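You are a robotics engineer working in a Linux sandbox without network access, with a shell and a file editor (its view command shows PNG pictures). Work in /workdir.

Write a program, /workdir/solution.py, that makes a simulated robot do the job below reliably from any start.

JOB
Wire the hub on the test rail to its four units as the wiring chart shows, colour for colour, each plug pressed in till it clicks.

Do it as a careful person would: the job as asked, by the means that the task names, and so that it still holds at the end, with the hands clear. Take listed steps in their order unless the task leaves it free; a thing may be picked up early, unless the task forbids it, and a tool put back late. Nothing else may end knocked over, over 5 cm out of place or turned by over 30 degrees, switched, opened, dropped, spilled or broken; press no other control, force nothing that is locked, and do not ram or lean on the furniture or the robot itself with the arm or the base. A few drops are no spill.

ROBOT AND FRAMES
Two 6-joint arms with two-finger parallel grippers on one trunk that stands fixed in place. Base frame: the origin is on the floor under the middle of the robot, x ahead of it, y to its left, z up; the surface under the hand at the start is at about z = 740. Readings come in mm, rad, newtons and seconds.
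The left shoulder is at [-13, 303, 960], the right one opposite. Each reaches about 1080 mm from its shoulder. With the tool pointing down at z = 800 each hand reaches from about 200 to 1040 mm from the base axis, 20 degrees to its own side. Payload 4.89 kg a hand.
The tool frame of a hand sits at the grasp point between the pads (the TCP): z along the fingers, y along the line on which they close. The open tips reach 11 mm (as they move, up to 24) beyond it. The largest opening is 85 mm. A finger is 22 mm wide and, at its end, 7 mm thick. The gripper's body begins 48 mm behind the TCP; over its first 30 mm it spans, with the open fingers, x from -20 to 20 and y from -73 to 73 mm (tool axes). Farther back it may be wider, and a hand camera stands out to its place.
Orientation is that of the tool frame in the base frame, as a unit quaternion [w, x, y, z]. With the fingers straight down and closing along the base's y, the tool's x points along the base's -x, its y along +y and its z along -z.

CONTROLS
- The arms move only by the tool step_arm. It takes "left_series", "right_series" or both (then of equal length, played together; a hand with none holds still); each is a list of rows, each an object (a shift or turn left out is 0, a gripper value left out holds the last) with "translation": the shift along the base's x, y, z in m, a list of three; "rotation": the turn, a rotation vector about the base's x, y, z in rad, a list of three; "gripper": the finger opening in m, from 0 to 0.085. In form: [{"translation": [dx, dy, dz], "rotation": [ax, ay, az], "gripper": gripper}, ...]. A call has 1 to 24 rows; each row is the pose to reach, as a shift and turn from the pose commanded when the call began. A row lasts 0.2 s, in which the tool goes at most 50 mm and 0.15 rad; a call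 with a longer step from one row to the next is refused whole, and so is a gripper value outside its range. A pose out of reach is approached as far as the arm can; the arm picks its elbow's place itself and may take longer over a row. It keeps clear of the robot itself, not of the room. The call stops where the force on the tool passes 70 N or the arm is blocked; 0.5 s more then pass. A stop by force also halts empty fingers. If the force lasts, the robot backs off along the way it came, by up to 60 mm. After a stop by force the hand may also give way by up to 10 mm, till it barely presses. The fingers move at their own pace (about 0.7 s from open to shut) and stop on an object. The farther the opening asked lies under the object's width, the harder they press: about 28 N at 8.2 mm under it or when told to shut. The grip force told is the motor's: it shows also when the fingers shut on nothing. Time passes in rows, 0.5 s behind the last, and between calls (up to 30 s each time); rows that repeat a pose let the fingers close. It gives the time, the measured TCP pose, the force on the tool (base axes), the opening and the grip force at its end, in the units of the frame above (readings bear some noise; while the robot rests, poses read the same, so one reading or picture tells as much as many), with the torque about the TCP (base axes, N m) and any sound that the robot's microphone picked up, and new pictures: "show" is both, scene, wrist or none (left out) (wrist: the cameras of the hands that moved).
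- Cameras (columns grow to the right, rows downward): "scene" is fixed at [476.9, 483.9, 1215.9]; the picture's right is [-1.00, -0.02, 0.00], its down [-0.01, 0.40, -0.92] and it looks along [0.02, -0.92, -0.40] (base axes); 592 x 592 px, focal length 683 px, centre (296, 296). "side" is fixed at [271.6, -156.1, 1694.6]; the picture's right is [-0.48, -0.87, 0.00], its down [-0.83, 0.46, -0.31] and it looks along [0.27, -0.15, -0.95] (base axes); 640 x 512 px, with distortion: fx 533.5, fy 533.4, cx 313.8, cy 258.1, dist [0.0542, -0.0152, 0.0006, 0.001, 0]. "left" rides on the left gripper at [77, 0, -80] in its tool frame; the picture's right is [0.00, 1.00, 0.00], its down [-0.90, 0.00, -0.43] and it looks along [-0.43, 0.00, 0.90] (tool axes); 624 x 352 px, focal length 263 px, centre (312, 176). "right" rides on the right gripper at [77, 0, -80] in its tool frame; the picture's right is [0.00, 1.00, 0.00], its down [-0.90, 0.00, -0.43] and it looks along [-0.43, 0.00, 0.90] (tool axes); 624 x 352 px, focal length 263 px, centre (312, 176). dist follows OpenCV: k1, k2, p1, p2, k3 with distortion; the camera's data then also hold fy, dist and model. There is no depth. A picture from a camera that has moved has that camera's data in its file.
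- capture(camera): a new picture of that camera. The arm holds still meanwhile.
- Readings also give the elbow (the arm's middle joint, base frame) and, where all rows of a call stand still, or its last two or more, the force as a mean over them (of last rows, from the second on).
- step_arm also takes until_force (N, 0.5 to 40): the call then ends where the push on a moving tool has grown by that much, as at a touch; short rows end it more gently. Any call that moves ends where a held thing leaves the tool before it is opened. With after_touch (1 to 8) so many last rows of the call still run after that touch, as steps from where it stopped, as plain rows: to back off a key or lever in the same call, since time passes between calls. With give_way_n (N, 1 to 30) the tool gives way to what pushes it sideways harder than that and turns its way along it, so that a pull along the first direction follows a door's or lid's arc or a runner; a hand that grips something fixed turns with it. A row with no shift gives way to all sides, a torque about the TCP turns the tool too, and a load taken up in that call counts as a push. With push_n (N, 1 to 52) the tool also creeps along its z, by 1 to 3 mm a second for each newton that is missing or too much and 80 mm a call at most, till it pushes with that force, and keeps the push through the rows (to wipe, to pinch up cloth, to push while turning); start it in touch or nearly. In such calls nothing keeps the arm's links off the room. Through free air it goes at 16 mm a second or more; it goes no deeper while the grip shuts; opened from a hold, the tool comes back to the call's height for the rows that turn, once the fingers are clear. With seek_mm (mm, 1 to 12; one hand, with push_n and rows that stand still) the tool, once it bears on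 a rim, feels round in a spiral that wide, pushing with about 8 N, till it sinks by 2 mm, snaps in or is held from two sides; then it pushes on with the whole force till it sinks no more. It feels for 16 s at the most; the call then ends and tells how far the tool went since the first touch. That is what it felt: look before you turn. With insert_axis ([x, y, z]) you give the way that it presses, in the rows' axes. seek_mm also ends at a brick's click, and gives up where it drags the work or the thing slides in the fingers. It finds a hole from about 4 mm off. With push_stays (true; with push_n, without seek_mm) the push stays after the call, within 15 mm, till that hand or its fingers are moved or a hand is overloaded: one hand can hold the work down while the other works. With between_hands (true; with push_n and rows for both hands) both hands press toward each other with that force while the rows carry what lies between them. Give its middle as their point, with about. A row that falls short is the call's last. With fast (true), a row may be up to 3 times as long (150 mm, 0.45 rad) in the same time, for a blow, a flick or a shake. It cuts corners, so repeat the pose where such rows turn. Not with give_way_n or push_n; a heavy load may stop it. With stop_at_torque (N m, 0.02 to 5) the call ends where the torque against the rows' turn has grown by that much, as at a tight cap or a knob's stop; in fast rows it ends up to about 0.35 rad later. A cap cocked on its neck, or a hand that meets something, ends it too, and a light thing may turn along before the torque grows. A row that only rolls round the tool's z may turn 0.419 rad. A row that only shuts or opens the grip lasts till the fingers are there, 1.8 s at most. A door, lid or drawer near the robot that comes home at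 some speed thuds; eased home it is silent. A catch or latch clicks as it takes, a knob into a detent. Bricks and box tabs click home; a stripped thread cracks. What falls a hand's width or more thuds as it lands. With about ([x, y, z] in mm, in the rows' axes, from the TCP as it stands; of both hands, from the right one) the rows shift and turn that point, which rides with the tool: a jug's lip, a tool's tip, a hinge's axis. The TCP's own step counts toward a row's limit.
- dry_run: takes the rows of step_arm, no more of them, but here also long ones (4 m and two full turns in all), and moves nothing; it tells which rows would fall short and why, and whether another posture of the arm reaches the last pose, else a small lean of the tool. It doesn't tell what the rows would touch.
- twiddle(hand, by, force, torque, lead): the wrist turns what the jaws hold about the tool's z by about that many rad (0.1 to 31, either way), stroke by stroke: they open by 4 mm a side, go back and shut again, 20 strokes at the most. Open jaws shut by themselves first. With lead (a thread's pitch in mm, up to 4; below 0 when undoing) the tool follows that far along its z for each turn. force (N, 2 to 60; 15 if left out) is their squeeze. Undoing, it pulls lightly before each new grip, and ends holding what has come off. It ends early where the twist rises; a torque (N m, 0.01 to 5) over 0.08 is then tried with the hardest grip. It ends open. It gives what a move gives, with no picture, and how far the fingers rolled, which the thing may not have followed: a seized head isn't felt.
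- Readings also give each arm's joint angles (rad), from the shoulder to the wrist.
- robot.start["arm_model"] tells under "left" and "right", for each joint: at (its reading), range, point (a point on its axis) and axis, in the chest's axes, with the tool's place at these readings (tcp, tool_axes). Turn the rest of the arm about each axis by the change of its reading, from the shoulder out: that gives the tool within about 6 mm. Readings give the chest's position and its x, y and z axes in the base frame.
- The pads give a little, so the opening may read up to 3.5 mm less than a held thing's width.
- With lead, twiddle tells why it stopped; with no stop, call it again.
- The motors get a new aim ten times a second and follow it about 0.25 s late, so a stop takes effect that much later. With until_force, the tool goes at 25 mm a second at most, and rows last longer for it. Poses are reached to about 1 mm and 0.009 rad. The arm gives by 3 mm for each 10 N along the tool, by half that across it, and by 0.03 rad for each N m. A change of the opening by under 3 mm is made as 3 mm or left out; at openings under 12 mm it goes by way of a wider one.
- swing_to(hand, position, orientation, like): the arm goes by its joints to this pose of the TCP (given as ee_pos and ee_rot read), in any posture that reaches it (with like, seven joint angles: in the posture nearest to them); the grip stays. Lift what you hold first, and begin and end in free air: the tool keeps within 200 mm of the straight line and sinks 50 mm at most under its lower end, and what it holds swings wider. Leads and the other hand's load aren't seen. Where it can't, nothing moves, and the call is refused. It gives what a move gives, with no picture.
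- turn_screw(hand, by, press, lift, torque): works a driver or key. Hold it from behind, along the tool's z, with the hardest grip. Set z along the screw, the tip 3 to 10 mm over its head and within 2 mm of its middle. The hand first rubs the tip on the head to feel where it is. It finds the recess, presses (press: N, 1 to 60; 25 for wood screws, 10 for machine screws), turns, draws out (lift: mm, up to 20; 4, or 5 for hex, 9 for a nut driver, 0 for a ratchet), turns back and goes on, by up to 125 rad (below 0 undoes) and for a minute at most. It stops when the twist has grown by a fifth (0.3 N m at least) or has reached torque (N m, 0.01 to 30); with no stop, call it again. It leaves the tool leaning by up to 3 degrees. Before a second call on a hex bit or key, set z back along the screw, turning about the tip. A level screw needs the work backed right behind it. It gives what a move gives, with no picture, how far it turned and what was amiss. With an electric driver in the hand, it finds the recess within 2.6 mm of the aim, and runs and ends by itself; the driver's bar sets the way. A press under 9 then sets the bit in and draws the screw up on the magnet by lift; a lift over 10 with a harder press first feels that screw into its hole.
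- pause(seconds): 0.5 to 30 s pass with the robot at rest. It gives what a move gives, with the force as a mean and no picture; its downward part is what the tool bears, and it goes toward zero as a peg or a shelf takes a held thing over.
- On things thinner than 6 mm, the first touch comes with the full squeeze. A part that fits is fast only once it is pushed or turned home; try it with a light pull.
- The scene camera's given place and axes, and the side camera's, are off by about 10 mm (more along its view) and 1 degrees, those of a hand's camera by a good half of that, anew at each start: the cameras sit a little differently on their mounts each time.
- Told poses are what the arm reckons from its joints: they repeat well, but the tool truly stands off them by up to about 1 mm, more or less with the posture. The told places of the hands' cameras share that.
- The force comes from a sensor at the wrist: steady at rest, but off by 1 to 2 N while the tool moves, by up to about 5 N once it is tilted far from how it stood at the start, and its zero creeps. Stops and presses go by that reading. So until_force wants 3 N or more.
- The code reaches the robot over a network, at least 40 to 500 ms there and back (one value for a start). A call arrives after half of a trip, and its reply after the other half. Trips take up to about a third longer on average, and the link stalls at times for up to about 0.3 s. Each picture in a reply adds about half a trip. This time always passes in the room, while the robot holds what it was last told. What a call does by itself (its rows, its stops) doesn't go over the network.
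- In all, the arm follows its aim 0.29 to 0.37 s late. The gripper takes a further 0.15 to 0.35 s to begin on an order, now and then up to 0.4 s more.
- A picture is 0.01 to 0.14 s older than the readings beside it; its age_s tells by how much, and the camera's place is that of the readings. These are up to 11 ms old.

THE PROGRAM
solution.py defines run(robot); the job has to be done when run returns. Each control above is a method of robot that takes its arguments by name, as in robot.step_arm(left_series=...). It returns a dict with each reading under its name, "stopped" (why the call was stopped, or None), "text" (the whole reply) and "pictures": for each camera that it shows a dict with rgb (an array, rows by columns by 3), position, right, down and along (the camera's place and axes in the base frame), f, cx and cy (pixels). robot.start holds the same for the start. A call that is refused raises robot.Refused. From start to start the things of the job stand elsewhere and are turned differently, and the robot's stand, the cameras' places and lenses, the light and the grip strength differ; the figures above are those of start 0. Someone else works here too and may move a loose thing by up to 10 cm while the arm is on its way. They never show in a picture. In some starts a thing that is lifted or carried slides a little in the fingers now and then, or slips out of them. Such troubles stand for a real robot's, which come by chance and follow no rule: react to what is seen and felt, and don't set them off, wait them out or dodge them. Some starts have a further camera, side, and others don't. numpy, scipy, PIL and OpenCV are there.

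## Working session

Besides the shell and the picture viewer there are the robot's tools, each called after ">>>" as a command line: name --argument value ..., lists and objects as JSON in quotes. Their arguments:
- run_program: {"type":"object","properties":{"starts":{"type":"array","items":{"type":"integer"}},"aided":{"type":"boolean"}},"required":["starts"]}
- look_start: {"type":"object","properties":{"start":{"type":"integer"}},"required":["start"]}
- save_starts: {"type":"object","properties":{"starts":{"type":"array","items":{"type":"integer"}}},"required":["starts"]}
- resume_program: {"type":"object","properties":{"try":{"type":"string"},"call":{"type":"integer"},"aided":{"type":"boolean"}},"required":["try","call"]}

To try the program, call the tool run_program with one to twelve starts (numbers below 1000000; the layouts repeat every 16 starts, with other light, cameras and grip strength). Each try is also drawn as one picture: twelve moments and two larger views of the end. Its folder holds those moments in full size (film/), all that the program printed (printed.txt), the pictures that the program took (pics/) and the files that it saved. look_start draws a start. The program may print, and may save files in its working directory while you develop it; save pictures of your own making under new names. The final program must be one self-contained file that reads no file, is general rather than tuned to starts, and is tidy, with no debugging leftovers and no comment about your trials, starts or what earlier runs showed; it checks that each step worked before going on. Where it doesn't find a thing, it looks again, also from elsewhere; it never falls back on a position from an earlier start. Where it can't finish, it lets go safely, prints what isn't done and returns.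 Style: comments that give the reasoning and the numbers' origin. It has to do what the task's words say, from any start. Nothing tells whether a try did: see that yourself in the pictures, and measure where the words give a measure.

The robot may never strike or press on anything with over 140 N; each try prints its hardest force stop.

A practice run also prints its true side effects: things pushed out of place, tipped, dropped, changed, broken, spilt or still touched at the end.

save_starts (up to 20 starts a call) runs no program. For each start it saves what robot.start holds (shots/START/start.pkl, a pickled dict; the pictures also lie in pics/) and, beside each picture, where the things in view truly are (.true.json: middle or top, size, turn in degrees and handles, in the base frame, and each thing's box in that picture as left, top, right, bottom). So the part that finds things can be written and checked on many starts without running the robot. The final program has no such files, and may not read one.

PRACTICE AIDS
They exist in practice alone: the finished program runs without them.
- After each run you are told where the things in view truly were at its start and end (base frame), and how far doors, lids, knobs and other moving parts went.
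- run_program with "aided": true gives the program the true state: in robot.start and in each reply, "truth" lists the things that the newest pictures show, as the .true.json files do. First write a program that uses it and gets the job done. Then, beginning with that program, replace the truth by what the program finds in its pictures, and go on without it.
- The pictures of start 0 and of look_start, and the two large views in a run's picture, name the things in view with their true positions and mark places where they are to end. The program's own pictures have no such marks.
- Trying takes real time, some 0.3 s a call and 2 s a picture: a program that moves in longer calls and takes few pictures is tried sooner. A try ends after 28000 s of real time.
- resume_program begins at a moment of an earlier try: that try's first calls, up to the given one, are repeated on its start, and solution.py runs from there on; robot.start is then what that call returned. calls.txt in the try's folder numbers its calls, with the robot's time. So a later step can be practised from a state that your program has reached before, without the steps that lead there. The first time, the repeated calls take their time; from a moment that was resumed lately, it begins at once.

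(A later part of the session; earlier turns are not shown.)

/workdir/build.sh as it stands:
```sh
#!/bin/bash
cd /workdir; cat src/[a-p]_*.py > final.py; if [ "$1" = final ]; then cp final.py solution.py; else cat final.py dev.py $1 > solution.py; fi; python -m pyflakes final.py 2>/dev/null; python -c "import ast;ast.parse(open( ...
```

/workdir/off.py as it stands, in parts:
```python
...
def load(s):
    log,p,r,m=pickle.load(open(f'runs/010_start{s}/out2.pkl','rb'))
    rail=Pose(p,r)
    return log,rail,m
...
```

View /workdir/runs/035_start110/film.png

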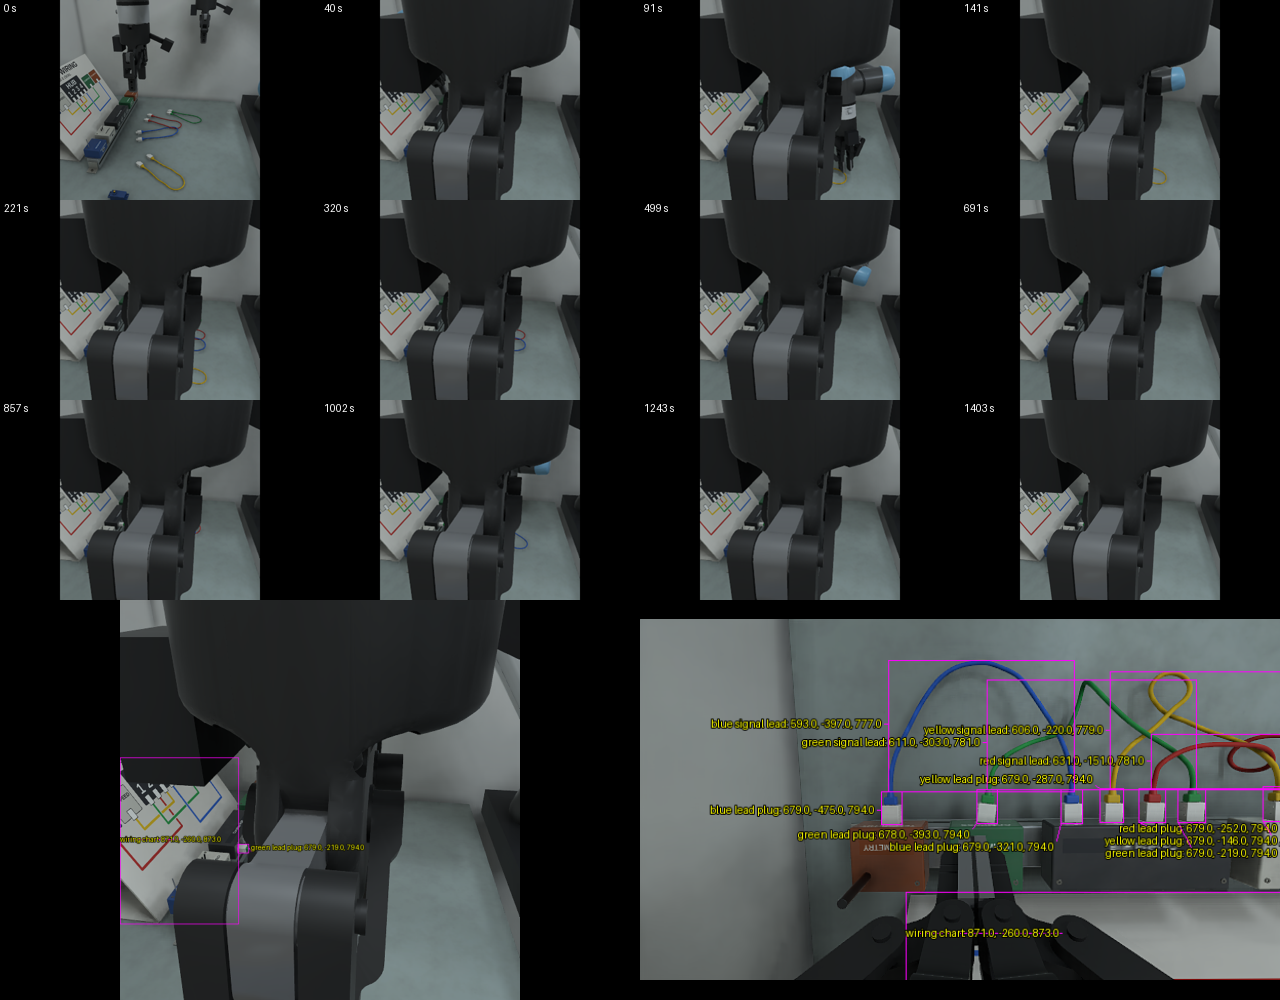

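```bash
cd /workdir && cp solution.py keep/final_035.py; for s in 108 109 110 111 112 113 114 115; do echo $s $(cat runs/035_start$s/printed.txt | head -3); done; ls runs/035_start110; head -c 1500 runs/035_start110/calls.txt; sed -n 80,140p dev.py
```

```text
108
109
110
111
112
113
114
115
calls.txt
film
film.png
pics
printed.txt
solution.py
1 3.3 s step_arm
2 6.7 s step_arm
3 12.7 s step_arm
4 16.6 s step_arm
5 19.8 s step_arm
6 23.1 s step_arm
7 27.1 s step_arm
8 30.6 s step_arm
9 34.5 s step_arm
10 36.2 s step_arm
11 39.9 s step_arm
12 42.5 s step_arm
13 45.3 s step_arm
14 47.9 s step_arm
15 50.5 s step_arm
16 53.0 s step_arm
17 56.0 s step_arm
18 63.0 s dry_run
19 66.7 s step_arm
20 71.5 s step_arm
21 73.3 s step_arm
22 75.9 s step_arm
23 77.4 s step_arm
24 80.4 s step_arm
25 85.1 s step_arm
26 87.0 s step_arm
27 89.5 s step_arm
28 91.2 s step_arm
29 93.6 s step_arm
30 94.9 s step_arm
31 99.9 s step_arm
32 102.5 s step_arm
33 104.9 s step_arm
34 107.9 s step_arm
35 110.5 s step_arm
36 113.1 s step_arm
37 115.9 s step_arm
38 122.6 s dry_run
39 126.1 s step_arm
40 131.4 s step_arm
41 133.1 s step_arm
42 136.1 s step_arm
43 137.6 s step_arm
44 140.5 s step_arm
45 146.3 s step_arm
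46 148.2 s step_arm
47 150.9 s step_arm
48 152.7 s step_arm
49 155.2 s step_arm
50 156.5 s step_arm
51 160.8 s step_arm
52 163.4 s step_arm
53 165.8 s step_arm
54 168.8 s step_arm
55 171.4 s step_arm
56 174.0 s step_arm
57 176.8 s step_arm
58 182.8 s dry_run
59 186.2 s step_arm
60 191.4 s step_arm
61 193.1 s step_arm
62 196.1 s step_arm
63 197.6 s step_arm
64 200.5 s step_arm
65 204.3 s step_arm
66 206.2 s step_arm
67 208.7 s step_arm
68 210.7 s step_arm
69 213.2 s step_arm
70 214.5 s step_arm
71 218.4 s step_arm
72 221.0 s step_arm
73 223.5 s step_arm
74 226.5 s step_arm
75 229.1 s step_arm
76 231.7 s step_arm
77 234.5 s step_arm
78 24        _log('   ', name, show(out))
        return out
    globals()[name] = g
_wrapfn('fit_rail_and_mount', lambda o: (o[0], o[1][:3], o[1][3:] * 1000, o[2], o[3])); _wrapfn('read_chart', lambda o: o)
_spot = spot_socket
def spot_socket(view, rail, name, reach):
    out = _spot(view, rail, name, reach)
    if reach == 2.5 and (out is None or abs(out - socket_point(name)).max() > 0.8): _log('    spot', None if out is None else out - socket_point(name))
    return out
_look = Hand.look
def _dlook(self, *t, **k):
    v = _look(self, *t, **k)
    p = dict(self.reply['pictures']['right']); p['rgb'] = cv2.imencode('.png', np.asarray(p['rgb']))[1]
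    v.number = len(_REC)
    _REC.append((_N[0], p, (self.frame.pos, self.frame.rot), self.mount, (self.pose.pos, self.pose.rot), self.width, self.reply.get('truth')))
    return v
Hand.look = _dlook
_HOME = []
_survey = Wiring.survey
def _dsurvey(self):
    t = _tm.process_time()
    before = dict(self.seated); first = len(_REC); _HOME.clear()
    s = _survey(self)
    _log('SURVEY call', _N[0], 'looks', first, 't', self.hand.reply['time_s'], 'cpu %.0f' % (_tm.process_time() - t), 'seated', len(s.seated),
         'LOST' if len(before) > len(s.seated) else '', '')
    _log('  ', *[(c[0], s.loose[c]) for c in COLOURS if s.ends_left(c)])
    return s
Wiring.survey = _dsurvey
_run = run
def run(robot):
    t = _tm.time()
    try:
        _run(robot)
    except Exception:
        _log(_tb.format_exc()); print(_tb.format_exc()[-600:])
    import resource
    _log('END real', _tm.time() - t, 'MB', resource.getrusage(0).ru_maxrss // 1024, 'grip', _G)
    _pk.dump(_REC, open('rec.pkl', 'wb'))
```

>>> look_start --start 118

```text
time_s: 0.0
left_ee_pos: [474.1, 6.9, 1111.9]
left_ee_rot: [0.0, -0.001, 1.0, 0.0]
left_ft_force: [0.0, 0.0, 0.0]
left_torque: [0.0, 0.0, 0.0]
left_grip_width: 85.2
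left_gripper_force: 0.0
left_joint angles: [0.553, 0.185, 0.0, 1.447, 1.632, 1.571, 0.553]
left_elbow: [123.0, 373.1, 1378.0]
right_ee_pos: [358.6, -430.9, 1085.0]
right_ee_rot: [0.0, -0.001, 1.0, 0.0]
right_ft_force: [0.0, 0.0, 0.0]
right_torque: [0.0, 0.0, 0.0]
right_grip_width: 85.2
right_gripper_force: 0.0
right_joint angles: [-0.503, -0.559, 0.0, 2.114, 1.555, 1.571, -0.503]
right_elbow: [-134.0, -305.0, 1319.9]
chest position: [-0.1, -0.1, 960.0]
chest axes: [[1.0, 0.0004, 0.0], [-0.0004, 1.0, 0.0], [0.0, 0.0, 1.0]]
pictures: runs/036_start118/pics/000_scene.png, runs/036_start118/pics/000_right.png, runs/036_start118/pics/000_left.png, runs/036_start118/pics/000_side.png
```

```bash
cd /workdir && cat x7.py x8.py map.py; cat ed.py; python - <<'E'
import pickle,glob,numpy as np
for f in sorted(glob.glob('shots/*/start.pkl'),key=lambda s:int(s.split('/')[1]))[:16]:
    s=pickle.load(open(f,'rb'))
    print(f.split('/')[1], s['left_ee_pos'], s['right_ee_pos'], np.round(s['pictures']['scene']['position']), s['chest position'])
E
```

```text
def _run(robot):
    job = Wiring(robot); H = job.hand
    Hand(robot, "left").move(Pose([420, 330, 1120], TOOL_DOWN))
    job.find_rail(); job.find_chart(); job.lanes = {}
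    scene = job.survey()
    job.lay_anew(scene, 'blue')
    scene = job.survey()
    for _ in range(4):
        job.go_on_with(scene, 'blue', job.options(scene, 'blue'))
        scene = job.survey()
        if scene.ends_left('blue') < 2: break

def setup(robot, rail, mount, seated):
    job = Wiring(robot); H = job.hand
    H.work_in(Pose(rail, np.eye(3))); H.wrist_limit = WRIST_LIMIT; H.mount = np.array(mount) * [1, 1, 1, 1e-3, 1e-3, 1e-3]
    job.chart = {'red': ['RECEIVER', 'HUB 2'], 'yellow': ['AIRSPEED', 'HUB 3'], 'green': ['HUB 1', 'COMPASS'], 'blue': ['HUB 4', 'TELEMETRY']}
    job.seated = seated; job.lanes = {}
    return job

def roll_flat(self, plug, to):
    hand = self.hand
    yaw, pitch, roll = angles(plug.rot)
    level = Pose(plug.pos, turn(yaw))
    side = np.sign(roll - to)
    corners = np.array([[0, y, z] for y in (-7.4, 7.4) for z in (-5, 5)])
    def top(r):
        return turn(roll=r) @ corners[np.argmax(corners @ turn(roll=to + side * 45)[2])]
    tool = level @ Pose(top(roll) + [0, 0, TIP], TOOL_DOWN)
    hand.move(raised(tool, 100), grip=0, rest=0)
    hand.move(backed(tool, 6), step=20)
    print('touch', hand.move(backed(tool, -4), step=0.6, until_force=3), hand.aim.pos - tool.pos, hand.force)
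    hand.move(hand.aim.shifted(-1.0 * UP), rest=2); print(hand.force)
    start = hand.aim
    hand.look()
    for part in np.array_split(np.linspace(roll, to, 19)[1:], 1):
        hand.move(*[start.shifted(level.rot @ (2 * (top(r) - top(roll)))) for r in part], rest=2, push_n=4); print(part[-1], hand.force.round(1), (hand.pose.pos - start.pos).round(1))
    hand.look(); hand.aim = hand.pose; hand.look(hand.aim.shifted(12 * UP), step=1)
    hand.move(raised(hand.aim, 100))

def _run(robot):
    job = setup(robot, [687.2, -269.1, 739.9], [-0.2, 5.4, -12.9, -3.2, 2.2, 7.7], {'TELEMETRY': 'blue'})
    scene = job.survey()
    for k in range(1):
        plug = scene.loose['blue'][0]; print(_fmt(plug))
        roll = angles(plug.rot)[2]
        if abs(roll) < 40: break
        roll_flat(job, plug, 0 if k == 0 else 180 * np.sign(roll))
        scene = job.survey()
    print(_fmt(scene.loose['blue']))
# map.py RUN LOOK... : top-down mosaics of whole surveys (first look number of each)
from off import *
import sys
R=recs(sys.argv[1]); ims=[]
X,Y=np.meshgrid(np.arange(30,-400,-1.25),np.arange(320,-330,-1.25),indexing='ij')
for a in sys.argv[2:]:
    stack=[];ws=[]
    for r in R[int(a):int(a)+7]:
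        v=view_rec(r); L=Look(v); p=v.project(np.stack([X,Y,0*X+4],-1))
        stack.append(sample(L.light,p)); ws.append(sample(L.clear,p)*(sample(L.clear,p)>.99)/(1e3+(X-L.eye[0])**2+(Y-L.eye[1])**2))
    k=np.argmax(ws,0); im=np.take_along_axis(np.array(stack),k[None,...,None],0)[0]
    im=np.ascontiguousarray(np.uint8(np.clip(im[...,::-1]*140,0,255))); cv2.putText(im,a,(5,335),0,.6,(0,0,0),2); ims.append(im)
while len(ims)%3 and len(ims)>2: ims.append(ims[0]*0)
cv2.imwrite('v/a.png',np.vstack([np.hstack(ims[i:i+3]) for i in range(0,len(ims),3)]))
def sub(path, old, new, count=1):
    s=open(path).read()
    assert s.count(old)>=1, (path, old[:60])
    open(path,'w').write(s.replace(old,new,count))
def between(path, start, end, new):
    s=open(path).read()
    i=s.index(start); j=s.index(end,i) if end else len(s)
    open(path,'w').write(s[:i]+new+s[j:])
0 [558.2, -47.6, 1047.5] [384.0, -408.0, 1122.4] [ 477.  484. 1216.] [-0.0, 0.1, 960.0]
1 [474.0, -24.4, 1114.5] [340.3, -445.7, 1087.2] [ 292.  476. 1199.] [0.1, -0.1, 960.1]
2 [472.6, -41.9, 1114.9] [400.7, -391.4, 1117.9] [ 221.  398. 1185.] [-0.2, 0.1, 960.0]
3 [560.2, -22.5, 1085.9] [395.8, -457.2, 1046.9] [  33.  707. 1298.] [-0.1, -0.0, 960.0]
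4 [473.6, -23.9, 1121.8] [343.1, -443.8, 1068.6] [  -4.  -32. 1492.] [-0.2, 0.0, 960.1]
5 [560.5, -2.0, 1071.0] [386.7, -405.2, 1074.1] [ 560.  471. 1227.] [0.1, 0.0, 959.9]
6 [560.5, 18.5, 1073.7] [351.7, -436.4, 1057.3] [  -5.  -32. 1491.] [-0.0, -0.0, 959.9]
7 [559.9, 29.8, 1080.7] [376.9, -415.3, 1067.9] [ 366.  475. 1214.] [0.1, -0.0, 960.0]
8 [560.3, 2.5, 1086.9] [341.7, -444.6, 1082.5] [ 206.  469. 1200.] [-0.1, -0.1, 960.0]
9 [472.6, 38.7, 1114.3] [371.3, -419.8, 1033.5] [ 132.  772. 1206.] [-0.1, 0.0, 959.9]
10 [559.4, -32.3, 1032.6] [376.4, -415.3, 1113.9] [ 314.  464. 1114.] [0.2, 0.1, 960.0]
11 [560.8, 4.2, 1065.9] [427.9, -437.9, 1120.0] [ 442.  515. 1082.] [-0.1, -0.0, 960.1]
12 [472.0, -42.2, 1112.4] [382.6, -466.1, 1060.5] [ 290.  428. 1251.] [0.0, -0.1, 959.9]
13 [560.1, -22.3, 1035.3] [376.5, -414.7, 1070.3] [ 151. 1103. 1532.] [-0.1, 0.0, 959.8]
14 [560.7, -16.7, 1052.1] [356.6, -432.4, 1112.9] [ 242.  458. 1079.] [0.0, -0.0, 960.2]
15 [560.1, -18.4, 1054.2] [385.3, -407.0, 1098.5] [ 564.  516. 1111.] [0.2, -0.1, 959.9]
```

View /workdir/runs/036_start118/pics/000_right.png

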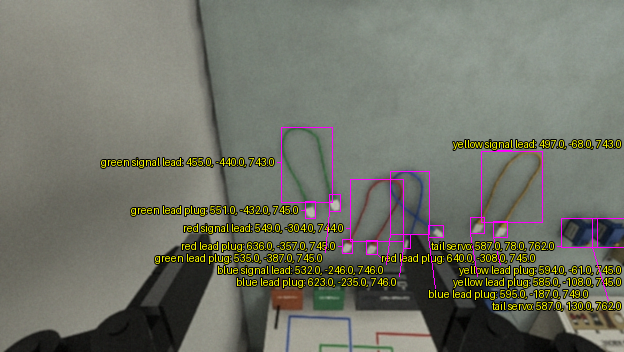

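```bash
cd /workdir && ./build.sh && cat off.py | head -40
```

```text
import os; os.environ["OPENBLAS_NUM_THREADS"]="1"; os.environ["OMP_NUM_THREADS"]="1"
import pickle, time, glob
for f in sorted(glob.glob('/workdir/src/[a-p]_*.py')): exec(compile(open(f).read(), f, 'exec'))
def view_of(r, rail, mount):
    w,x,y,z=r['right_ee_rot']
    tool=rail.inverse()@Pose(r['right_ee_pos'],Rotation.from_quat([x,y,z,w]).as_matrix())
    return View(r['pictures']['right'],rail,mount,tool,r['right_grip_width'])
def load(s):
    log,p,r,m=pickle.load(open(f'runs/010_start{s}/out2.pkl','rb'))
    rail=Pose(p,r)
    return log,rail,m
def truth(log,rail):
    T={}
    for l in log:
        for t in l.get('truth',[]):
            if 'lead plug' in t['name']: T[(t['name'].split()[0],tuple(t['centre']))]=(t['name'].split()[0],rail.to_local(t['centre']),t['yaw']+90,t['tilt'],t['foot_top_z'])
    return list(T.values())
def recs(run):
    out=[]
    for n,p,fr,mount,tool,w,tr in pickle.load(open(f'/workdir/runs/{run}/rec.pkl','rb')):
        out.append((n,p,Pose(*fr),mount,Pose(*tool),w,tr))
    return out
def view_rec(r):
    p=dict(r[1]); p['rgb']=cv2.imdecode(p['rgb'],1)
    return View(p,r[2],r[3],r[4],r[5])
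def overlay(v,plug,scale=8,half=42):
    c=v.project(plug.to_world([2,0,0])).astype(int); x0,y0=c-half
    im=cv2.resize(np.uint8(v.rgb[y0:y0+2*half,x0:x0+2*half]),None,fx=scale,fy=scale,interpolation=cv2.INTER_CUBIC)
    for a,b,y,z in PLUG_PARTS[1:]:
        P=((v.project(plug.to_world(box_corners((a,-y,-z),(b,y,z))))-[x0,y0]+0.5)*scale).astype(int)
        for i,j in [(1,3),(3,7),(7,5),(5,1),(0,1),(2,3),(0,2)]: cv2.line(im,tuple(P[i].tolist()),tuple(P[j].tolist()),(255,0,255),1)
    return im[...,::-1]
```

>>> run_program --starts '[118,134,150,166]' --aided true

```text
start 118: the program ran to its end; ended at 2002 s after 779 calls; force stops 0; side effects: none; picture: runs/037_start118/film.png
truly, at the start (base frame, mm): red signal lead middle [549.0, -304.0, 744.0]; red lead plug middle [640.0, -308.0, 745.0], turned -110.0 degrees; red lead plug middle [636.0, -357.0, 745.0], turned -111.0 degrees; yellow signal lead middle [497.0, -68.0, 743.0]; yellow lead plug middle [594.0, -61.0, 745.0], turned -100.0 degrees; yellow lead plug middle [585.0, -108.0, 745.0], turned -100.0 degrees; green signal lead middle [455.0, -440.0, 743.0]; green lead plug middle [535.0, -387.0, 745.0], turned -71.0 degrees; green lead plug middle [551.0, -432.0, 745.0], turned -71.0 degrees; blue signal lead middle [532.0, -246.0, 746.0]; blue lead plug middle [623.0, -235.0, 746.0], turned -93.0 degrees; blue lead plug middle [595.0, -187.0, 749.0], turned 172.0 degrees; tail servo middle [587.0, 78.0, 762.0], turned 0.0 degrees; tail servo middle [587.0, 130.0, 762.0], turned 0.0 degrees; servo arm middle [487.0, 181.0, 759.0], turned -90.0 degrees; thumb nut middle [487.0, 235.0, 764.0], turned -90.0 degrees
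truly, at the end (base frame, mm): red signal lead middle [600.0, -161.0, 777.0]; red lead plug middle [679.0, -253.0, 794.0], turned 90.0 degrees; red lead plug middle [678.0, -65.0, 794.0], turned 91.0 degrees; yellow signal lead middle [608.0, -218.0, 777.0]; yellow lead plug middle [679.0, -287.0, 794.0], turned -92.0 degrees; yellow lead plug middle [679.0, -145.0, 794.0], turned -90.0 degrees; green signal lead middle [596.0, -308.0, 778.0]; green lead plug middle [679.0, -220.0, 794.0], turned -86.0 degrees; green lead plug middle [679.0, -395.0, 794.0], turned -91.0 degrees; blue signal lead middle [618.0, -406.0, 778.0]; blue lead plug middle [679.0, -321.0, 794.0], turned -89.0 degrees; blue lead plug middle [679.0, -474.0, 794.0], turned -93.0 degrees; wiring chart middle [852.0, -311.0, 873.0], turned -93.0 degrees; servo arm middle [487.0, 289.0, 759.0], turned -90.0 degrees; thumb nut middle [487.0, 235.0, 764.0], turned -90.0 degrees; clamp bar middle [487.0, 385.0, 746.0], turned -90.0 degrees

start 134: the program ran to its end; ended at 2349 s after 973 calls; force stops 0; side effects: none; picture: runs/037_start134/film.png
truly, at the start (base frame, mm): red signal lead middle [549.0, -304.0, 744.0]; red lead plug middle [640.0, -308.0, 745.0], turned -110.0 degrees; red lead plug middle [636.0, -357.0, 745.0], turned -111.0 degrees; yellow signal lead middle [497.0, -68.0, 743.0]; yellow lead plug middle [594.0, -61.0, 745.0], turned -100.0 degrees; yellow lead plug middle [585.0, -108.0, 745.0], turned -100.0 degrees; green signal lead middle [455.0, -440.0, 743.0]; green lead plug middle [535.0, -387.0, 745.0], turned -71.0 degrees; green lead plug middle [551.0, -432.0, 745.0], turned -71.0 degrees; blue signal lead middle [532.0, -246.0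, 746.0]; blue lead plug middle [623.0, -235.0, 746.0], turned -93.0 degrees; blue lead plug middle [595.0, -187.0, 749.0], turned 172.0 degrees; tail servo middle [587.0, 78.0, 762.0], turned 0.0 degrees; tail servo middle [587.0, 130.0, 762.0], turned 0.0 degrees; servo arm middle [487.0, 181.0, 759.0], turned -90.0 degrees; thumb nut middle [487.0, 235.0, 764.0], turned -90.0 degrees
truly, at the end (base frame, mm): red signal lead middle [617.0, -176.0, 773.0]; red lead plug middle [679.0, -252.0, 794.0], turned 87.0 degrees; red lead plug middle [679.0, -65.0, 794.0], turned -89.0 degrees; yellow signal lead middle [604.0, -219.0, 785.0]; yellow lead plug middle [679.0, -287.0, 794.0], turned -91.0 degrees; yellow lead plug middle [679.0, -145.0, 794.0], turned -89.0 degrees; green signal lead middle [598.0, -308.0, 775.0]; green lead plug middle [679.0, -219.0, 794.0], turned -89.0 degrees; green lead plug middle [679.0, -394.0, 794.0], turned -91.0 degrees; blue signal lead middle [418.0, -91.0, 756.0]; blue lead plug middle [340.0, -35.0, 748.0], turned 33.0 degrees; blue lead plug middle [371.0, -99.0, 748.0], turned 46.0 degrees; tail servo middle [587.0, 78.0, 762.0], turned 0.0 degrees; tail servo middle [587.0, 130.0, 762.0], turned 0.0 degrees; servo arm middle [487.0, 181.0, 759.0], turned -90.0 degrees; servo arm middle [487.0, 289.0, 759.0], turned -90.0 degrees
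Not done: no way was found to go on - still empty: HUB 4, TELEMETRY

start 150: the program ran to its end; ended at 2743 s after 1090 calls; force stops 0; side effects: none; picture: runs/037_start150/film.png
truly, at the start (base frame, mm): red signal lead middle [549.0, -304.0, 744.0]; red lead plug middle [640.0, -308.0, 745.0], turned -110.0 degrees; red lead plug middle [636.0, -357.0, 745.0], turned -111.0 degrees; yellow signal lead middle [497.0, -68.0, 743.0]; yellow lead plug middle [594.0, -61.0, 745.0], turned -100.0 degrees; yellow lead plug middle [585.0, -108.0, 745.0], turned -100.0 degrees; green signal lead middle [455.0, -440.0, 743.0]; green lead plug middle [535.0, -387.0, 745.0], turned -71.0 degrees; green lead plug middle [551.0, -432.0, 745.0], turned -71.0 degrees; blue signal lead middle [532.0, -246.0, 746.0]; blue lead plug middle [623.0, -235.0, 746.0], turned -93.0 degrees; blue lead plug middle [595.0, -187.0, 749.0], turned 172.0 degrees; tail servo middle [587.0, 78.0, 762.0], turned 0.0 degrees; tail servo middle [587.0, 130.0, 762.0], turned 0.0 degrees; servo arm middle [487.0, 181.0, 759.0], turned -90.0 degrees; thumb nut middle [487.0, 235.0, 764.0], turned -90.0 degrees
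truly, at the end (base frame, mm): red signal lead middle [369.0, -349.0, 755.0]; red lead plug middle [362.0, -402.0, 748.0], turned -77.0 degrees; red lead plug middle [473.0, -316.0, 750.0], turned -73.0 degrees; yellow signal lead middle [608.0, -216.0, 775.0]; yellow lead plug middle [679.0, -287.0, 794.0], turned -91.0 degrees; yellow lead plug middle [679.0, -145.0, 794.0], turned -89.0 degrees; green signal lead middle [599.0, -306.0, 774.0]; green lead plug middle [679.0, -219.0, 794.0], turned -89.0 degrees; green lead plug middle [679.0, -395.0, 794.0], turned -91.0 degrees; blue signal lead middle [573.0, -339.0, 764.0]; blue lead plug middle [679.0, -321.0, 793.0], turned 90.0 degrees; blue lead plug middle [502.0, -424.0, 748.0], turned 23.0 degrees; wiring chart middle [852.0, -311.0, 873.0], turned -93.0 degrees; servo arm middle [487.0, 289.0, 759.0], turned -90.0 degrees; thumb nut middle [487.0, 235.0, 764.0], turned -90.0 degrees; clamp bar middle [487.0, 385.0, 746.0], turned -90.0 degrees
Not done: no way was found to go on - still empty: RECEIVER, HUB 2, TELEMETRY

start 166: the program ran to its end; ended at 1905 s after 822 calls; force stops 0; side effects: none; picture: runs/037_start166/film.png
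truly, at the start (base frame, mm): red signal lead middle [549.0, -304.0, 744.0]; red lead plug middle [640.0, -308.0, 745.0], turned -110.0 degrees; red lead plug middle [636.0, -357.0, 745.0], turned -111.0 degrees; yellow signal lead middle [497.0, -68.0, 743.0]; yellow lead plug middle [594.0, -61.0, 745.0], turned -100.0 degrees; yellow lead plug middle [585.0, -108.0, 745.0], turned -100.0 degrees; green signal lead middle [455.0, -440.0, 743.0]; green lead plug middle [535.0, -387.0, 745.0], turned -71.0 degrees; green lead plug middle [551.0, -432.0, 745.0], turned -71.0 degrees; blue signal lead middle [532.0, -246.0, 746.0]; blue lead plug middle [623.0, -235.0, 746.0], turned -93.0 degrees; blue lead plug middle [595.0, -187.0, 749.0], turned 172.0 degrees; tail servo middle [587.0, 78.0, 762.0], turned 0.0 degrees; tail servo middle [587.0, 130.0, 762.0], turned 0.0 degrees; servo arm middle [487.0, 181.0, 759.0], turned -90.0 degrees; thumb nut middle [487.0, 235.0, 764.0], turned -90.0 degrees
truly, at the end (base frame, mm): red signal lead middle [604.0, -152.0, 772.0]; red lead plug middle [679.0, -252.0, 794.0], turned -92.0 degrees; red lead plug middle [679.0, -65.0, 794.0], turned -89.0 degrees; yellow signal lead middle [607.0, -218.0, 779.0]; yellow lead plug middle [679.0, -287.0, 794.0], turned -92.0 degrees; yellow lead plug middle [679.0, -145.0, 794.0], turned -89.0 degrees; green signal lead middle [595.0, -306.0, 782.0]; green lead plug middle [679.0, -219.0, 794.0], turned -89.0 degrees; green lead plug middle [679.0, -394.0, 794.0], turned -93.0 degrees; blue signal lead middle [386.0, -20.0, 744.0]; blue lead plug middle [483.0, 18.0, 745.0], turned -79.0 degrees; blue lead plug middle [473.0, -24.0, 748.0], turned 91.0 degrees; tail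 servo middle [587.0, 78.0, 762.0], turned 0.0 degrees; servo arm middle [487.0, 181.0, 759.0], turned -90.0 degrees; tail servo middle [587.0, 130.0, 762.0], turned 0.0 degrees; thumb nut middle [487.0, 235.0, 764.0], turned -90.0 degrees
Not done: no way was found to go on - still empty: HUB 4, TELEMETRY
```

```bash
cd /workdir && python sm.py 037 | cut -c1-1800; grep -c SURVEY runs/037_start*/log.txt; grep -A1 SURVEY runs/037_start166/log.txt | grep -v '^--' | cut -c1-330 | head -44
```

```text
037_start118 d d d d y>AIR! y>H3! r>H2xxxxxxx g>H1! d[cannot] g>COM! r>H2! free:r~ lay_anew POP LOST free:b r>REC! free:r d free:r lay_flat~ lay_anew POP LOST free:b[cannot] b>H4! b>TEL! d r>REC! r>H2! 1029
037_start134 d d d d r>H2! d r>REC(2.8)! d POP LOST lay_flat free:r free:r POP LOST d g>H1! g>COM! free:b free:b r>REC(3.1)xxxxxx! lay_flat lay_flat free:r free:r r>H2! lay_anew y>AIR! y>H3! free:b b>TEL! lay_flat~ free:b lay_flat~ free:b lay_flat~ lay_anew POP LOST free:b free:b lay_anew[cannot][pick] lay_anew[cannot] free:b d 1289
037_start150 d d d d y>AIR! y>H3! r>H2! d free:r r>REC[pick] r>REC(2.6)xxxxxxx d lay_flat r>REC! g>H1! g>COM! free:b free:b lay_anew~ d d LOST d POP free:r lay_flat POP LOST d b>TEL[carry] b>TELxxxxxx[line] r>REC! lay_flat~ free:r lay_flat~ free:r lay_flat~ lay_anew POP LOST free:b b>TEL(3.4)xxxxxx[line] free:b b>H4! lay_flat[pick] 1418
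037_start166 d d d d y>AIR! y>H3! r>H2! d r>REC! d g>H1! g>COM! free:b free:b lay_anew free:b free:b lay_anew[pick] b>H4 lay_anew free:b free:b lay_anew free:b free:b b>H4 b>H4 lay_anew free:b free:b free:b free:b lay_anew free:b free:b 913.
runs/037_start118/log.txt:25
runs/037_start134/log.txt:36
runs/037_start150/log.txt:36
runs/037_start166/log.txt:36
SURVEY call 17 looks 8 t 46.70 cpu 5 seated 0  
   [r [<-51.2,-87.6,5.0|-20,-0,0> <-47.6,-38.0,5.0|-20,-0,0>]] [y [<-101.8,161.7,5.0|-10,-0,0> <-93.3,209.0,5.0|-10,-0,0>]] [g [<-136.5,-162.7,5.0|19,-0,0> <-152.5,-117.5,5.0|19,-0,0>]] [b [<-64.5,34.2,6.6|-2,-7,-0> <-91.8,82.4,9.4|53,5,82>]]
SURVEY call 37 looks 15 t 97.00 cpu 4 seated 0  
   [r [<-51.3,-87.7,5.0|-21,-0,0> <-47.6,-38.0,5.0|-20,-0,0>]] [y [<-175.6,168.8,5.0|-3,-0,0> <-175.9,218.2,5.0|-1,-0,0>]] [g [<-152.5,-117.5,5.0|19,-0,0> <-136.6,-162.8,5.0|19,-0,0>]] [b [<-64.4,34.2,6.2|-2,-6,-0> <-91.7,82.4,9.1|54,5,81>]]
SURVEY call 57 looks 22 t 147.80 cpu 5 seated 0  
   [r [<-177.6,-32.2,5.0|-24,-0,0> <-164.8,4.4,5.0|-26,-0,0>]] [y [<-175.4,168.8,5.0|-3,-0,0> <-175.7,218.1,5.0|-1,-0,0>]] [g [<-152.5,-117.3,5.0|19,-0,0> <-136.6,-162.6,5.0|19,-0,0>]] [b [<-184.7,52.3,6.4|-27,-9,-1> <-181.3,79.3,10.2|14,6,-80>]]
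SURVEY call 77 looks 29 t 196.80 cpu 5 seated 0  
   [r [<-181.7,-40.9,5.0|-2,-0,0> <-177.6,11.7,5.0|-6,-0,0>]] [y [<-175.5,168.8,5.0|-3,-0,0> <-175.7,218.1,5.0|-1,-0,0>]] [g [<-152.6,-117.5,5.0|19,-0,0> <-136.6,-162.9,5.0|19,-0,0>]] [b [<-191.2,47.3,6.5|-13,-10,-1> <-197.0,73.4,10.3|28,5,-32>]]
SURVEY call 97 looks 36 t 246.90 cpu 5 seated 0  
   [r [<-181.7,-40.9,5.0|-2,-0,0> <-177.5,11.8,5.0|-7,-0,0>]] [y [<-175.5,168.9,5.0|-3,-0,0> <-175.8,218.2,5.0|-1,-0,0>]] [g [<-181.1,-115.6,5.0|-15,-0,0> <-183.1,-159.9,5.0|-14,-0,0>]] [b [<-191.2,47.4,6.5|-13,-10,-0> <-197.9,75.3,11.6|35,10,-24>]]
SURVEY call 131 looks 45 t 321.60 cpu 5 seated 1  
   [r [<-181.8,-41.0,5.0|-2,-0,0> <-177.6,11.8,5.0|-6,-0,0>]] [y [<-146.4,244.8,5.0|81,-0,0>]] [g [<-180.9,-115.6,5.0|-15,-0,0> <-183.0,-159.8,5.0|-14,-0,0>]] [b [<-191.1,47.2,6.4|-13,-10,-1> <-196.5,72.8,11.4|25,9,-33>]]
SURVEY call 165 looks 54 t 400.60 cpu 4 seated 2  
   [r [<-181.8,-40.9,5.0|-2,-0,0> <-177.6,11.7,5.0|-7,-0,0>]] [g [<-180.9,-115.4,5.0|-15,-0,0> <-183.0,-159.7,5.0|-14,-0,0>]] [b [<-191.0,47.4,6.5|-13,-9,-1> <-196.7,73.3,9.7|26,5,76>]]
SURVEY call 199 looks 63 t 472.50 cpu 3 seated 3  
   [r [<-39.7,-108.9,5.0|-32,-0,0>]] [g [<-181.0,-115.5,5.0|-15,-0,0> <-183.0,-159.7,5.0|-14,-0,0>]] [b [<-108.0,133.3,9.1|51,-9,-24> <-131.4,132.8,8.9|91,-0,40>]]
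SURVEY call 218 looks 70 t 519.80 cpu 4 seated 3  
   [r [<-332.6,87.3,7.5|168,-0,14>]] [g [<-181.5,-116.8,5.0|-14,-0,0> <-183.7,-159.5,5.0|-13,-0,0>]] [b [<-155.4,98.1,7.5|3,-9,-5> <-176.4,108.9,10.0|31,4,56>]]
SURVEY call 251 looks 79 t 600.70 cpu 4 seated 4  
   [g [<-181.5,-117.0,5.0|-14,-0,0> <-183.7,-159.8,5.0|-14,-0,0>]] [b [<-53.1,149.6,8.3|-9,-12,-14> <-74.7,169.1,11.5|34,4,-37>]]
SURVEY call 271 looks 86 t 650.30 cpu 3 seated 4  
   [g [<-181.5,-116.9,5.0|-14,-0,0> <-183.7,-159.7,5.0|-14,-0,0>]] [b [<-163.9,148.5,5.0|-2,-0,0> <-180.8,120.5,9.8|7,5,70>]]
SURVEY call 305 looks 95 t 728.00 cpu 3 seated 5  
   [g [<-195.3,-93.1,5.0|-102,-0,0>]] [b [<-164.0,148.6,5.0|-2,-0,0> <-180.9,120.5,9.6|7,5,69>]]
SURVEY call 338 looks 104 t 798.90 cpu 3 seated 6  
   [b [<-164.0,148.6,5.0|-1,-0,0> <-180.6,120.6,10.0|7,5,71>]]
SURVEY call 358 looks 111 t 840.90 cpu 2 seated 6  
   [b [<-152.1,148.2,5.0|-3,-0,0> <-157.3,129.2,11.1|21,8,-65>]]
SURVEY call 378 looks 118 t 882.30 cpu 2 seated 6  
   [b [<-146.7,177.3,9.5|2,-13,-58> <-154.2,163.5,9.5|12,4,75>]]
SURVEY call 408 looks 126 t 968.60 cpu 7 seated 6  
   [b [<-215.3,310.2,5.0|27,-0,0> <-192.2,231.5,8.5|7,-0,83>]]
SURVEY call 428 looks 139 t 1014.40 cpu 2 seated 6  
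   [b [<-204.6,316.4,5.0|28,-0,0> <-171.0,246.3,8.3|12,-1,83>]]
SURVEY call 448 looks 146 t 1057.20 cpu 2 seated 6  
   [b [<-210.6,307.4,5.0|30,-0,0> <-198.7,218.0,7.9|9,0,85>]]
SURVEY call 463 looks 154 t 1087.20 cpu 2 seated 6  
   [b [<-210.3,307.8,5.0|30,-0,0> <-198.7,218.1,9.4|11,1,-22>]]
SURVEY call 482 looks 162 t 1126.20 cpu 2 seated 6  
   [b [<-210.5,307.8,5.0|29,-0,0> <-198.3,218.0,8.4|9,-0,81>]]
SURVEY call 507 looks 170 t 1195.10 cpu 2 seated 6  
   [b [<-204.0,299.7,5.0|19,-0,0> <-189.5,230.7,9.3|9,1,-24>]]
SURVEY call 527 looks 177 t 1235.80 cpu 3 seated 6  
   [b [<-197.1,301.3,5.0|27,-0,0> <-170.6,215.1,8.1|6,-1,85>]]
```

```bash
cd /workdir && python map.py 037_start166 8 36 54 63 70 79 86 104 126 2>&1 | tail -3
```

```text
(no output)
```

View /workdir/v/a.png

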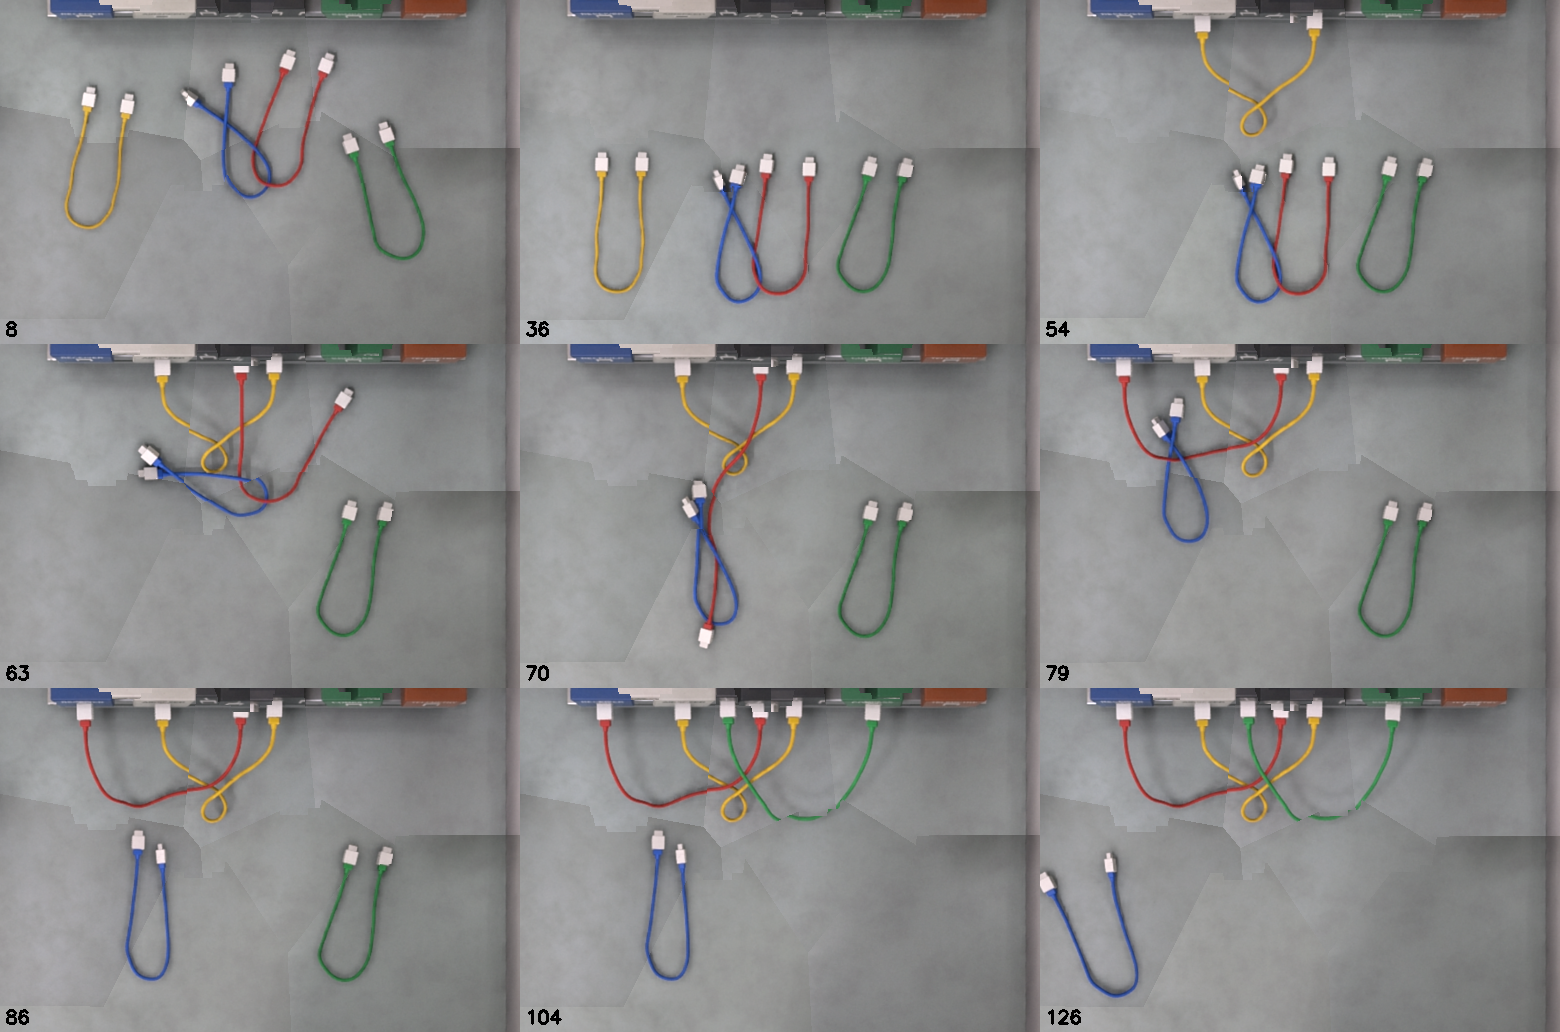

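```bash
cd /workdir && cat x9.py; python - <<'E'
import pickle,numpy as np
s=pickle.load(open('shots/6/start.pkl','rb'))
m=s['arm_model']
for side in ('left','right'):
    print(side, {k:v for k,v in m[side].items() if k!='joints'} if isinstance(m[side],dict) else '')
    for j in (m[side]['joints'] if isinstance(m[side],dict) and 'joints' in m[side] else []): print('  ',j)
E
grep -n "fit_rail_and_mount" runs/037_start166/log.txt; sed -n '/SURVEY call 338/,+12p' runs/037_start166/log.txt | cut -c1-250
```

```text
def setup(robot, rail, mount, seated):
    job = Wiring(robot); H = job.hand
    H.work_in(Pose(rail, np.eye(3))); H.wrist_limit = WRIST_LIMIT; H.mount = np.array(mount) * [1, 1, 1, 1e-3, 1e-3, 1e-3]
    job.chart = {'red': ['RECEIVER', 'HUB 2'], 'yellow': ['AIRSPEED', 'HUB 3'], 'green': ['HUB 1', 'COMPASS'], 'blue': ['HUB 4', 'TELEMETRY']}
    job.seated = seated; job.lanes = {}
    return job

def roll_flat(self, plug, to):
    hand = self.hand
    yaw, pitch, roll = angles(plug.rot)
    level = Pose(plug.pos, turn(yaw))
    side = np.sign(roll - to)
    corners = np.array([[0, y, z] for y in (-7.4, 7.4) for z in (-5, 5)])
    def top(r):
        return turn(roll=r) @ corners[np.argmax(corners @ turn(roll=to + side * 45)[2])]
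    tool = level @ Pose(top(roll) + [0, 0, TIP], TOOL_DOWN)
    hand.move(raised(tool, 100), grip=0, rest=0)
    hand.move(backed(tool, 6), step=20)
    print('touch', hand.move(backed(tool, -4), step=0.6, until_force=3), hand.aim.pos - tool.pos, hand.force)
    hand.move(hand.aim.shifted(-1.0 * UP), rest=2); print(hand.force)
    start = hand.aim
    hand.look()
    for part in np.array_split(np.linspace(roll, to, 19)[1:], 1):
        hand.move(*[start.shifted(level.rot @ (2 * (top(r) - top(roll)))) for r in part], rest=2, push_n=4); print(part[-1], hand.force.round(1), (hand.pose.pos - start.pos).round(1))
    hand.look(); hand.aim = hand.pose; hand.look(hand.aim.shifted(12 * UP), step=1)
    hand.move(raised(hand.aim, 100))


def wring(self, plug, to):
    hand = self.hand
    yaw, pitch, roll = angles(plug.rot)
    tool = Pose(plug.pos + [0, 0, TIP - 5], turn(yaw) @ TOOL_DOWN)
    grip = Grip(0, tool, 24, False)
    print(self.go_over(grip, 12), self.close_on(grip), hand.width)
    start = hand.aim
    high = Pose([-140, -110, 300], start.rot)
    print(hand.move(start.shifted(60 * UP), high, step=10, until_force=SNAG), hand.force)
    ys = np.linspace(yaw, to, 4)[1:]
    for y in ys:
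        print(hand.move(Pose(high.pos, turn(y) @ TOOL_DOWN), until_force=SNAG), hand.force)
    hand.robot.capture(camera='scene'); hand.robot.pause(seconds=10)
    for y in np.linspace(to, yaw, 4)[1:]:
        hand.move(Pose(high.pos, turn(y) @ TOOL_DOWN), until_force=SNAG)
    self.lay_down(start.shifted([-50, -30, 0]), start.shifted([-50, -30, 60]))
    self.let_go(PLUG_OPENING)

def _run(robot):
    job = setup(robot, [687.2, -269.1, 739.9], [-0.2, 5.4, -12.9, -3.2, 2.2, 7.7], {'TELEMETRY': 'blue'})
    scene = job.survey()
    for to in (-60, -220):
        plug = scene.loose['blue'][0]; print(_fmt(plug))
        if abs(angles(plug.rot)[2]) < 20: break
        wring(job, plug, to)
        scene = job.survey()
    print(_fmt(scene.loose['blue']))
left {'at': [0.466, 0.33144, 0.0, 1.35699, 1.68878, 1.57115, 0.46635], 'range': [[-2.96706, 2.96706], [-1.65806, 1.95477], [0.0, 0.0], [0.03491, 2.86234], [-1.15192, 4.76475], [-2.96706, 2.96706], [-3.05433, 3.05433]], 'point': [[60.0, 420.0, 0.0], [-2.0, 296.7, 0.0], [-2.0, 296.7, 0.0], [180.4, 351.6, 401.9], [528.2, 176.7, 355.8], [471.2, 63.2, 355.8], [560.5, 18.3, 255.8]], 'axis': [[0.0, 0.0, -1.0], [0.4493, 0.8934, 0.0], [0.0, 0.0, 0.0], [0.4493, 0.8934, 0.0], [-0.4493, -0.8934, 0.0], [0.8934, -0.4493, 0.0002], [-0.0004, -0.0002, 1.0]], 'slides': [False, False, False, False, False, False, False], 'tcp': [560.6, 18.4, 113.8], 'tool_axes': [[-1.0, -0.0004, -0.0004], [-0.0004, 1.0, 0.0002], [0.0004, 0.0002, -1.0]]}
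right {'at': [-0.53355, -0.57788, 0.0, 2.19074, 1.61251, 1.5708, -0.5339], 'range': [[-2.96706, 2.96706], [-1.65806, 1.95477], [0.0, 0.0], [0.03491, 2.86234], [-1.15192, 4.76475], [-2.96706, 2.96706], [-3.05433, 3.05433]], 'point': [[60.0, -420.0, 0.0], [130.2, -301.2, 0.0], [130.2, -301.2, 0.0], [-136.3, -295.9, 356.0], [200.9, -495.1, 339.5], [265.5, -385.8, 339.5], [351.5, -436.6, 239.5]], 'axis': [[0.0, 0.0, 1.0], [0.5086, 0.861, 0.0], [0.0, 0.0, 0.0], [0.5086, 0.861, 0.0], [-0.5086, -0.861, 0.0], [-0.861, 0.5086, 0.0003], [-0.0003, 0.0001, -1.0]], 'slides': [False, False, False, False, False, False, False], 'tcp': [351.5, -436.6, 97.4], 'tool_axes': [[-1.0, -0.0002, 0.0003], [-0.0002, 1.0, 0.0001], [-0.0003, 0.0001, -1.0]]}
1:    fit_rail_and_mount [<686.6,-270.6,739.8|0,-0,0> [-2.6, -1.0, -3.4] [2.9, 1.4, 1.7] 49 0.10]
SURVEY call 338 looks 104 t 798.90 cpu 3 seated 6  
   [b [<-164.0,148.6,5.0|-1,-0,0> <-180.6,120.6,10.0|7,5,71>]]
 >free_plug 338  blue <-180.6,120.6,10.0|7,5,71>
 >drag 339 G(0.5 <-226.3,115.0,26.3|7,-15,-0>)
    call 345 t 816.30 <-225.9,115.3,26.1|6,-15,0> w 2.90 F [0.2, -0.0, -0.0]  
SURVEY call 358 looks 111 t 840.90 cpu 2 seated 6  
   [b [<-152.1,148.2,5.0|-3,-0,0> <-157.3,129.2,11.1|21,8,-65>]]
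 >free_plug 358  blue <-157.3,129.2,11.1|21,8,-65>
 >drag 359 G(0.5 <-198.7,118.4,26.3|9,-15,-0>)
    call 365 t 857.00 <-198.2,118.3,26.4|9,-15,0> w 2.90 F [0.2, 0.1, 0.3]  
SURVEY call 378 looks 118 t 882.30 cpu 2 seated 6  
   [b [<-146.7,177.3,9.5|2,-13,-58> <-154.2,163.5,9.5|12,4,75>]]
 >lay_anew 378  blue
```

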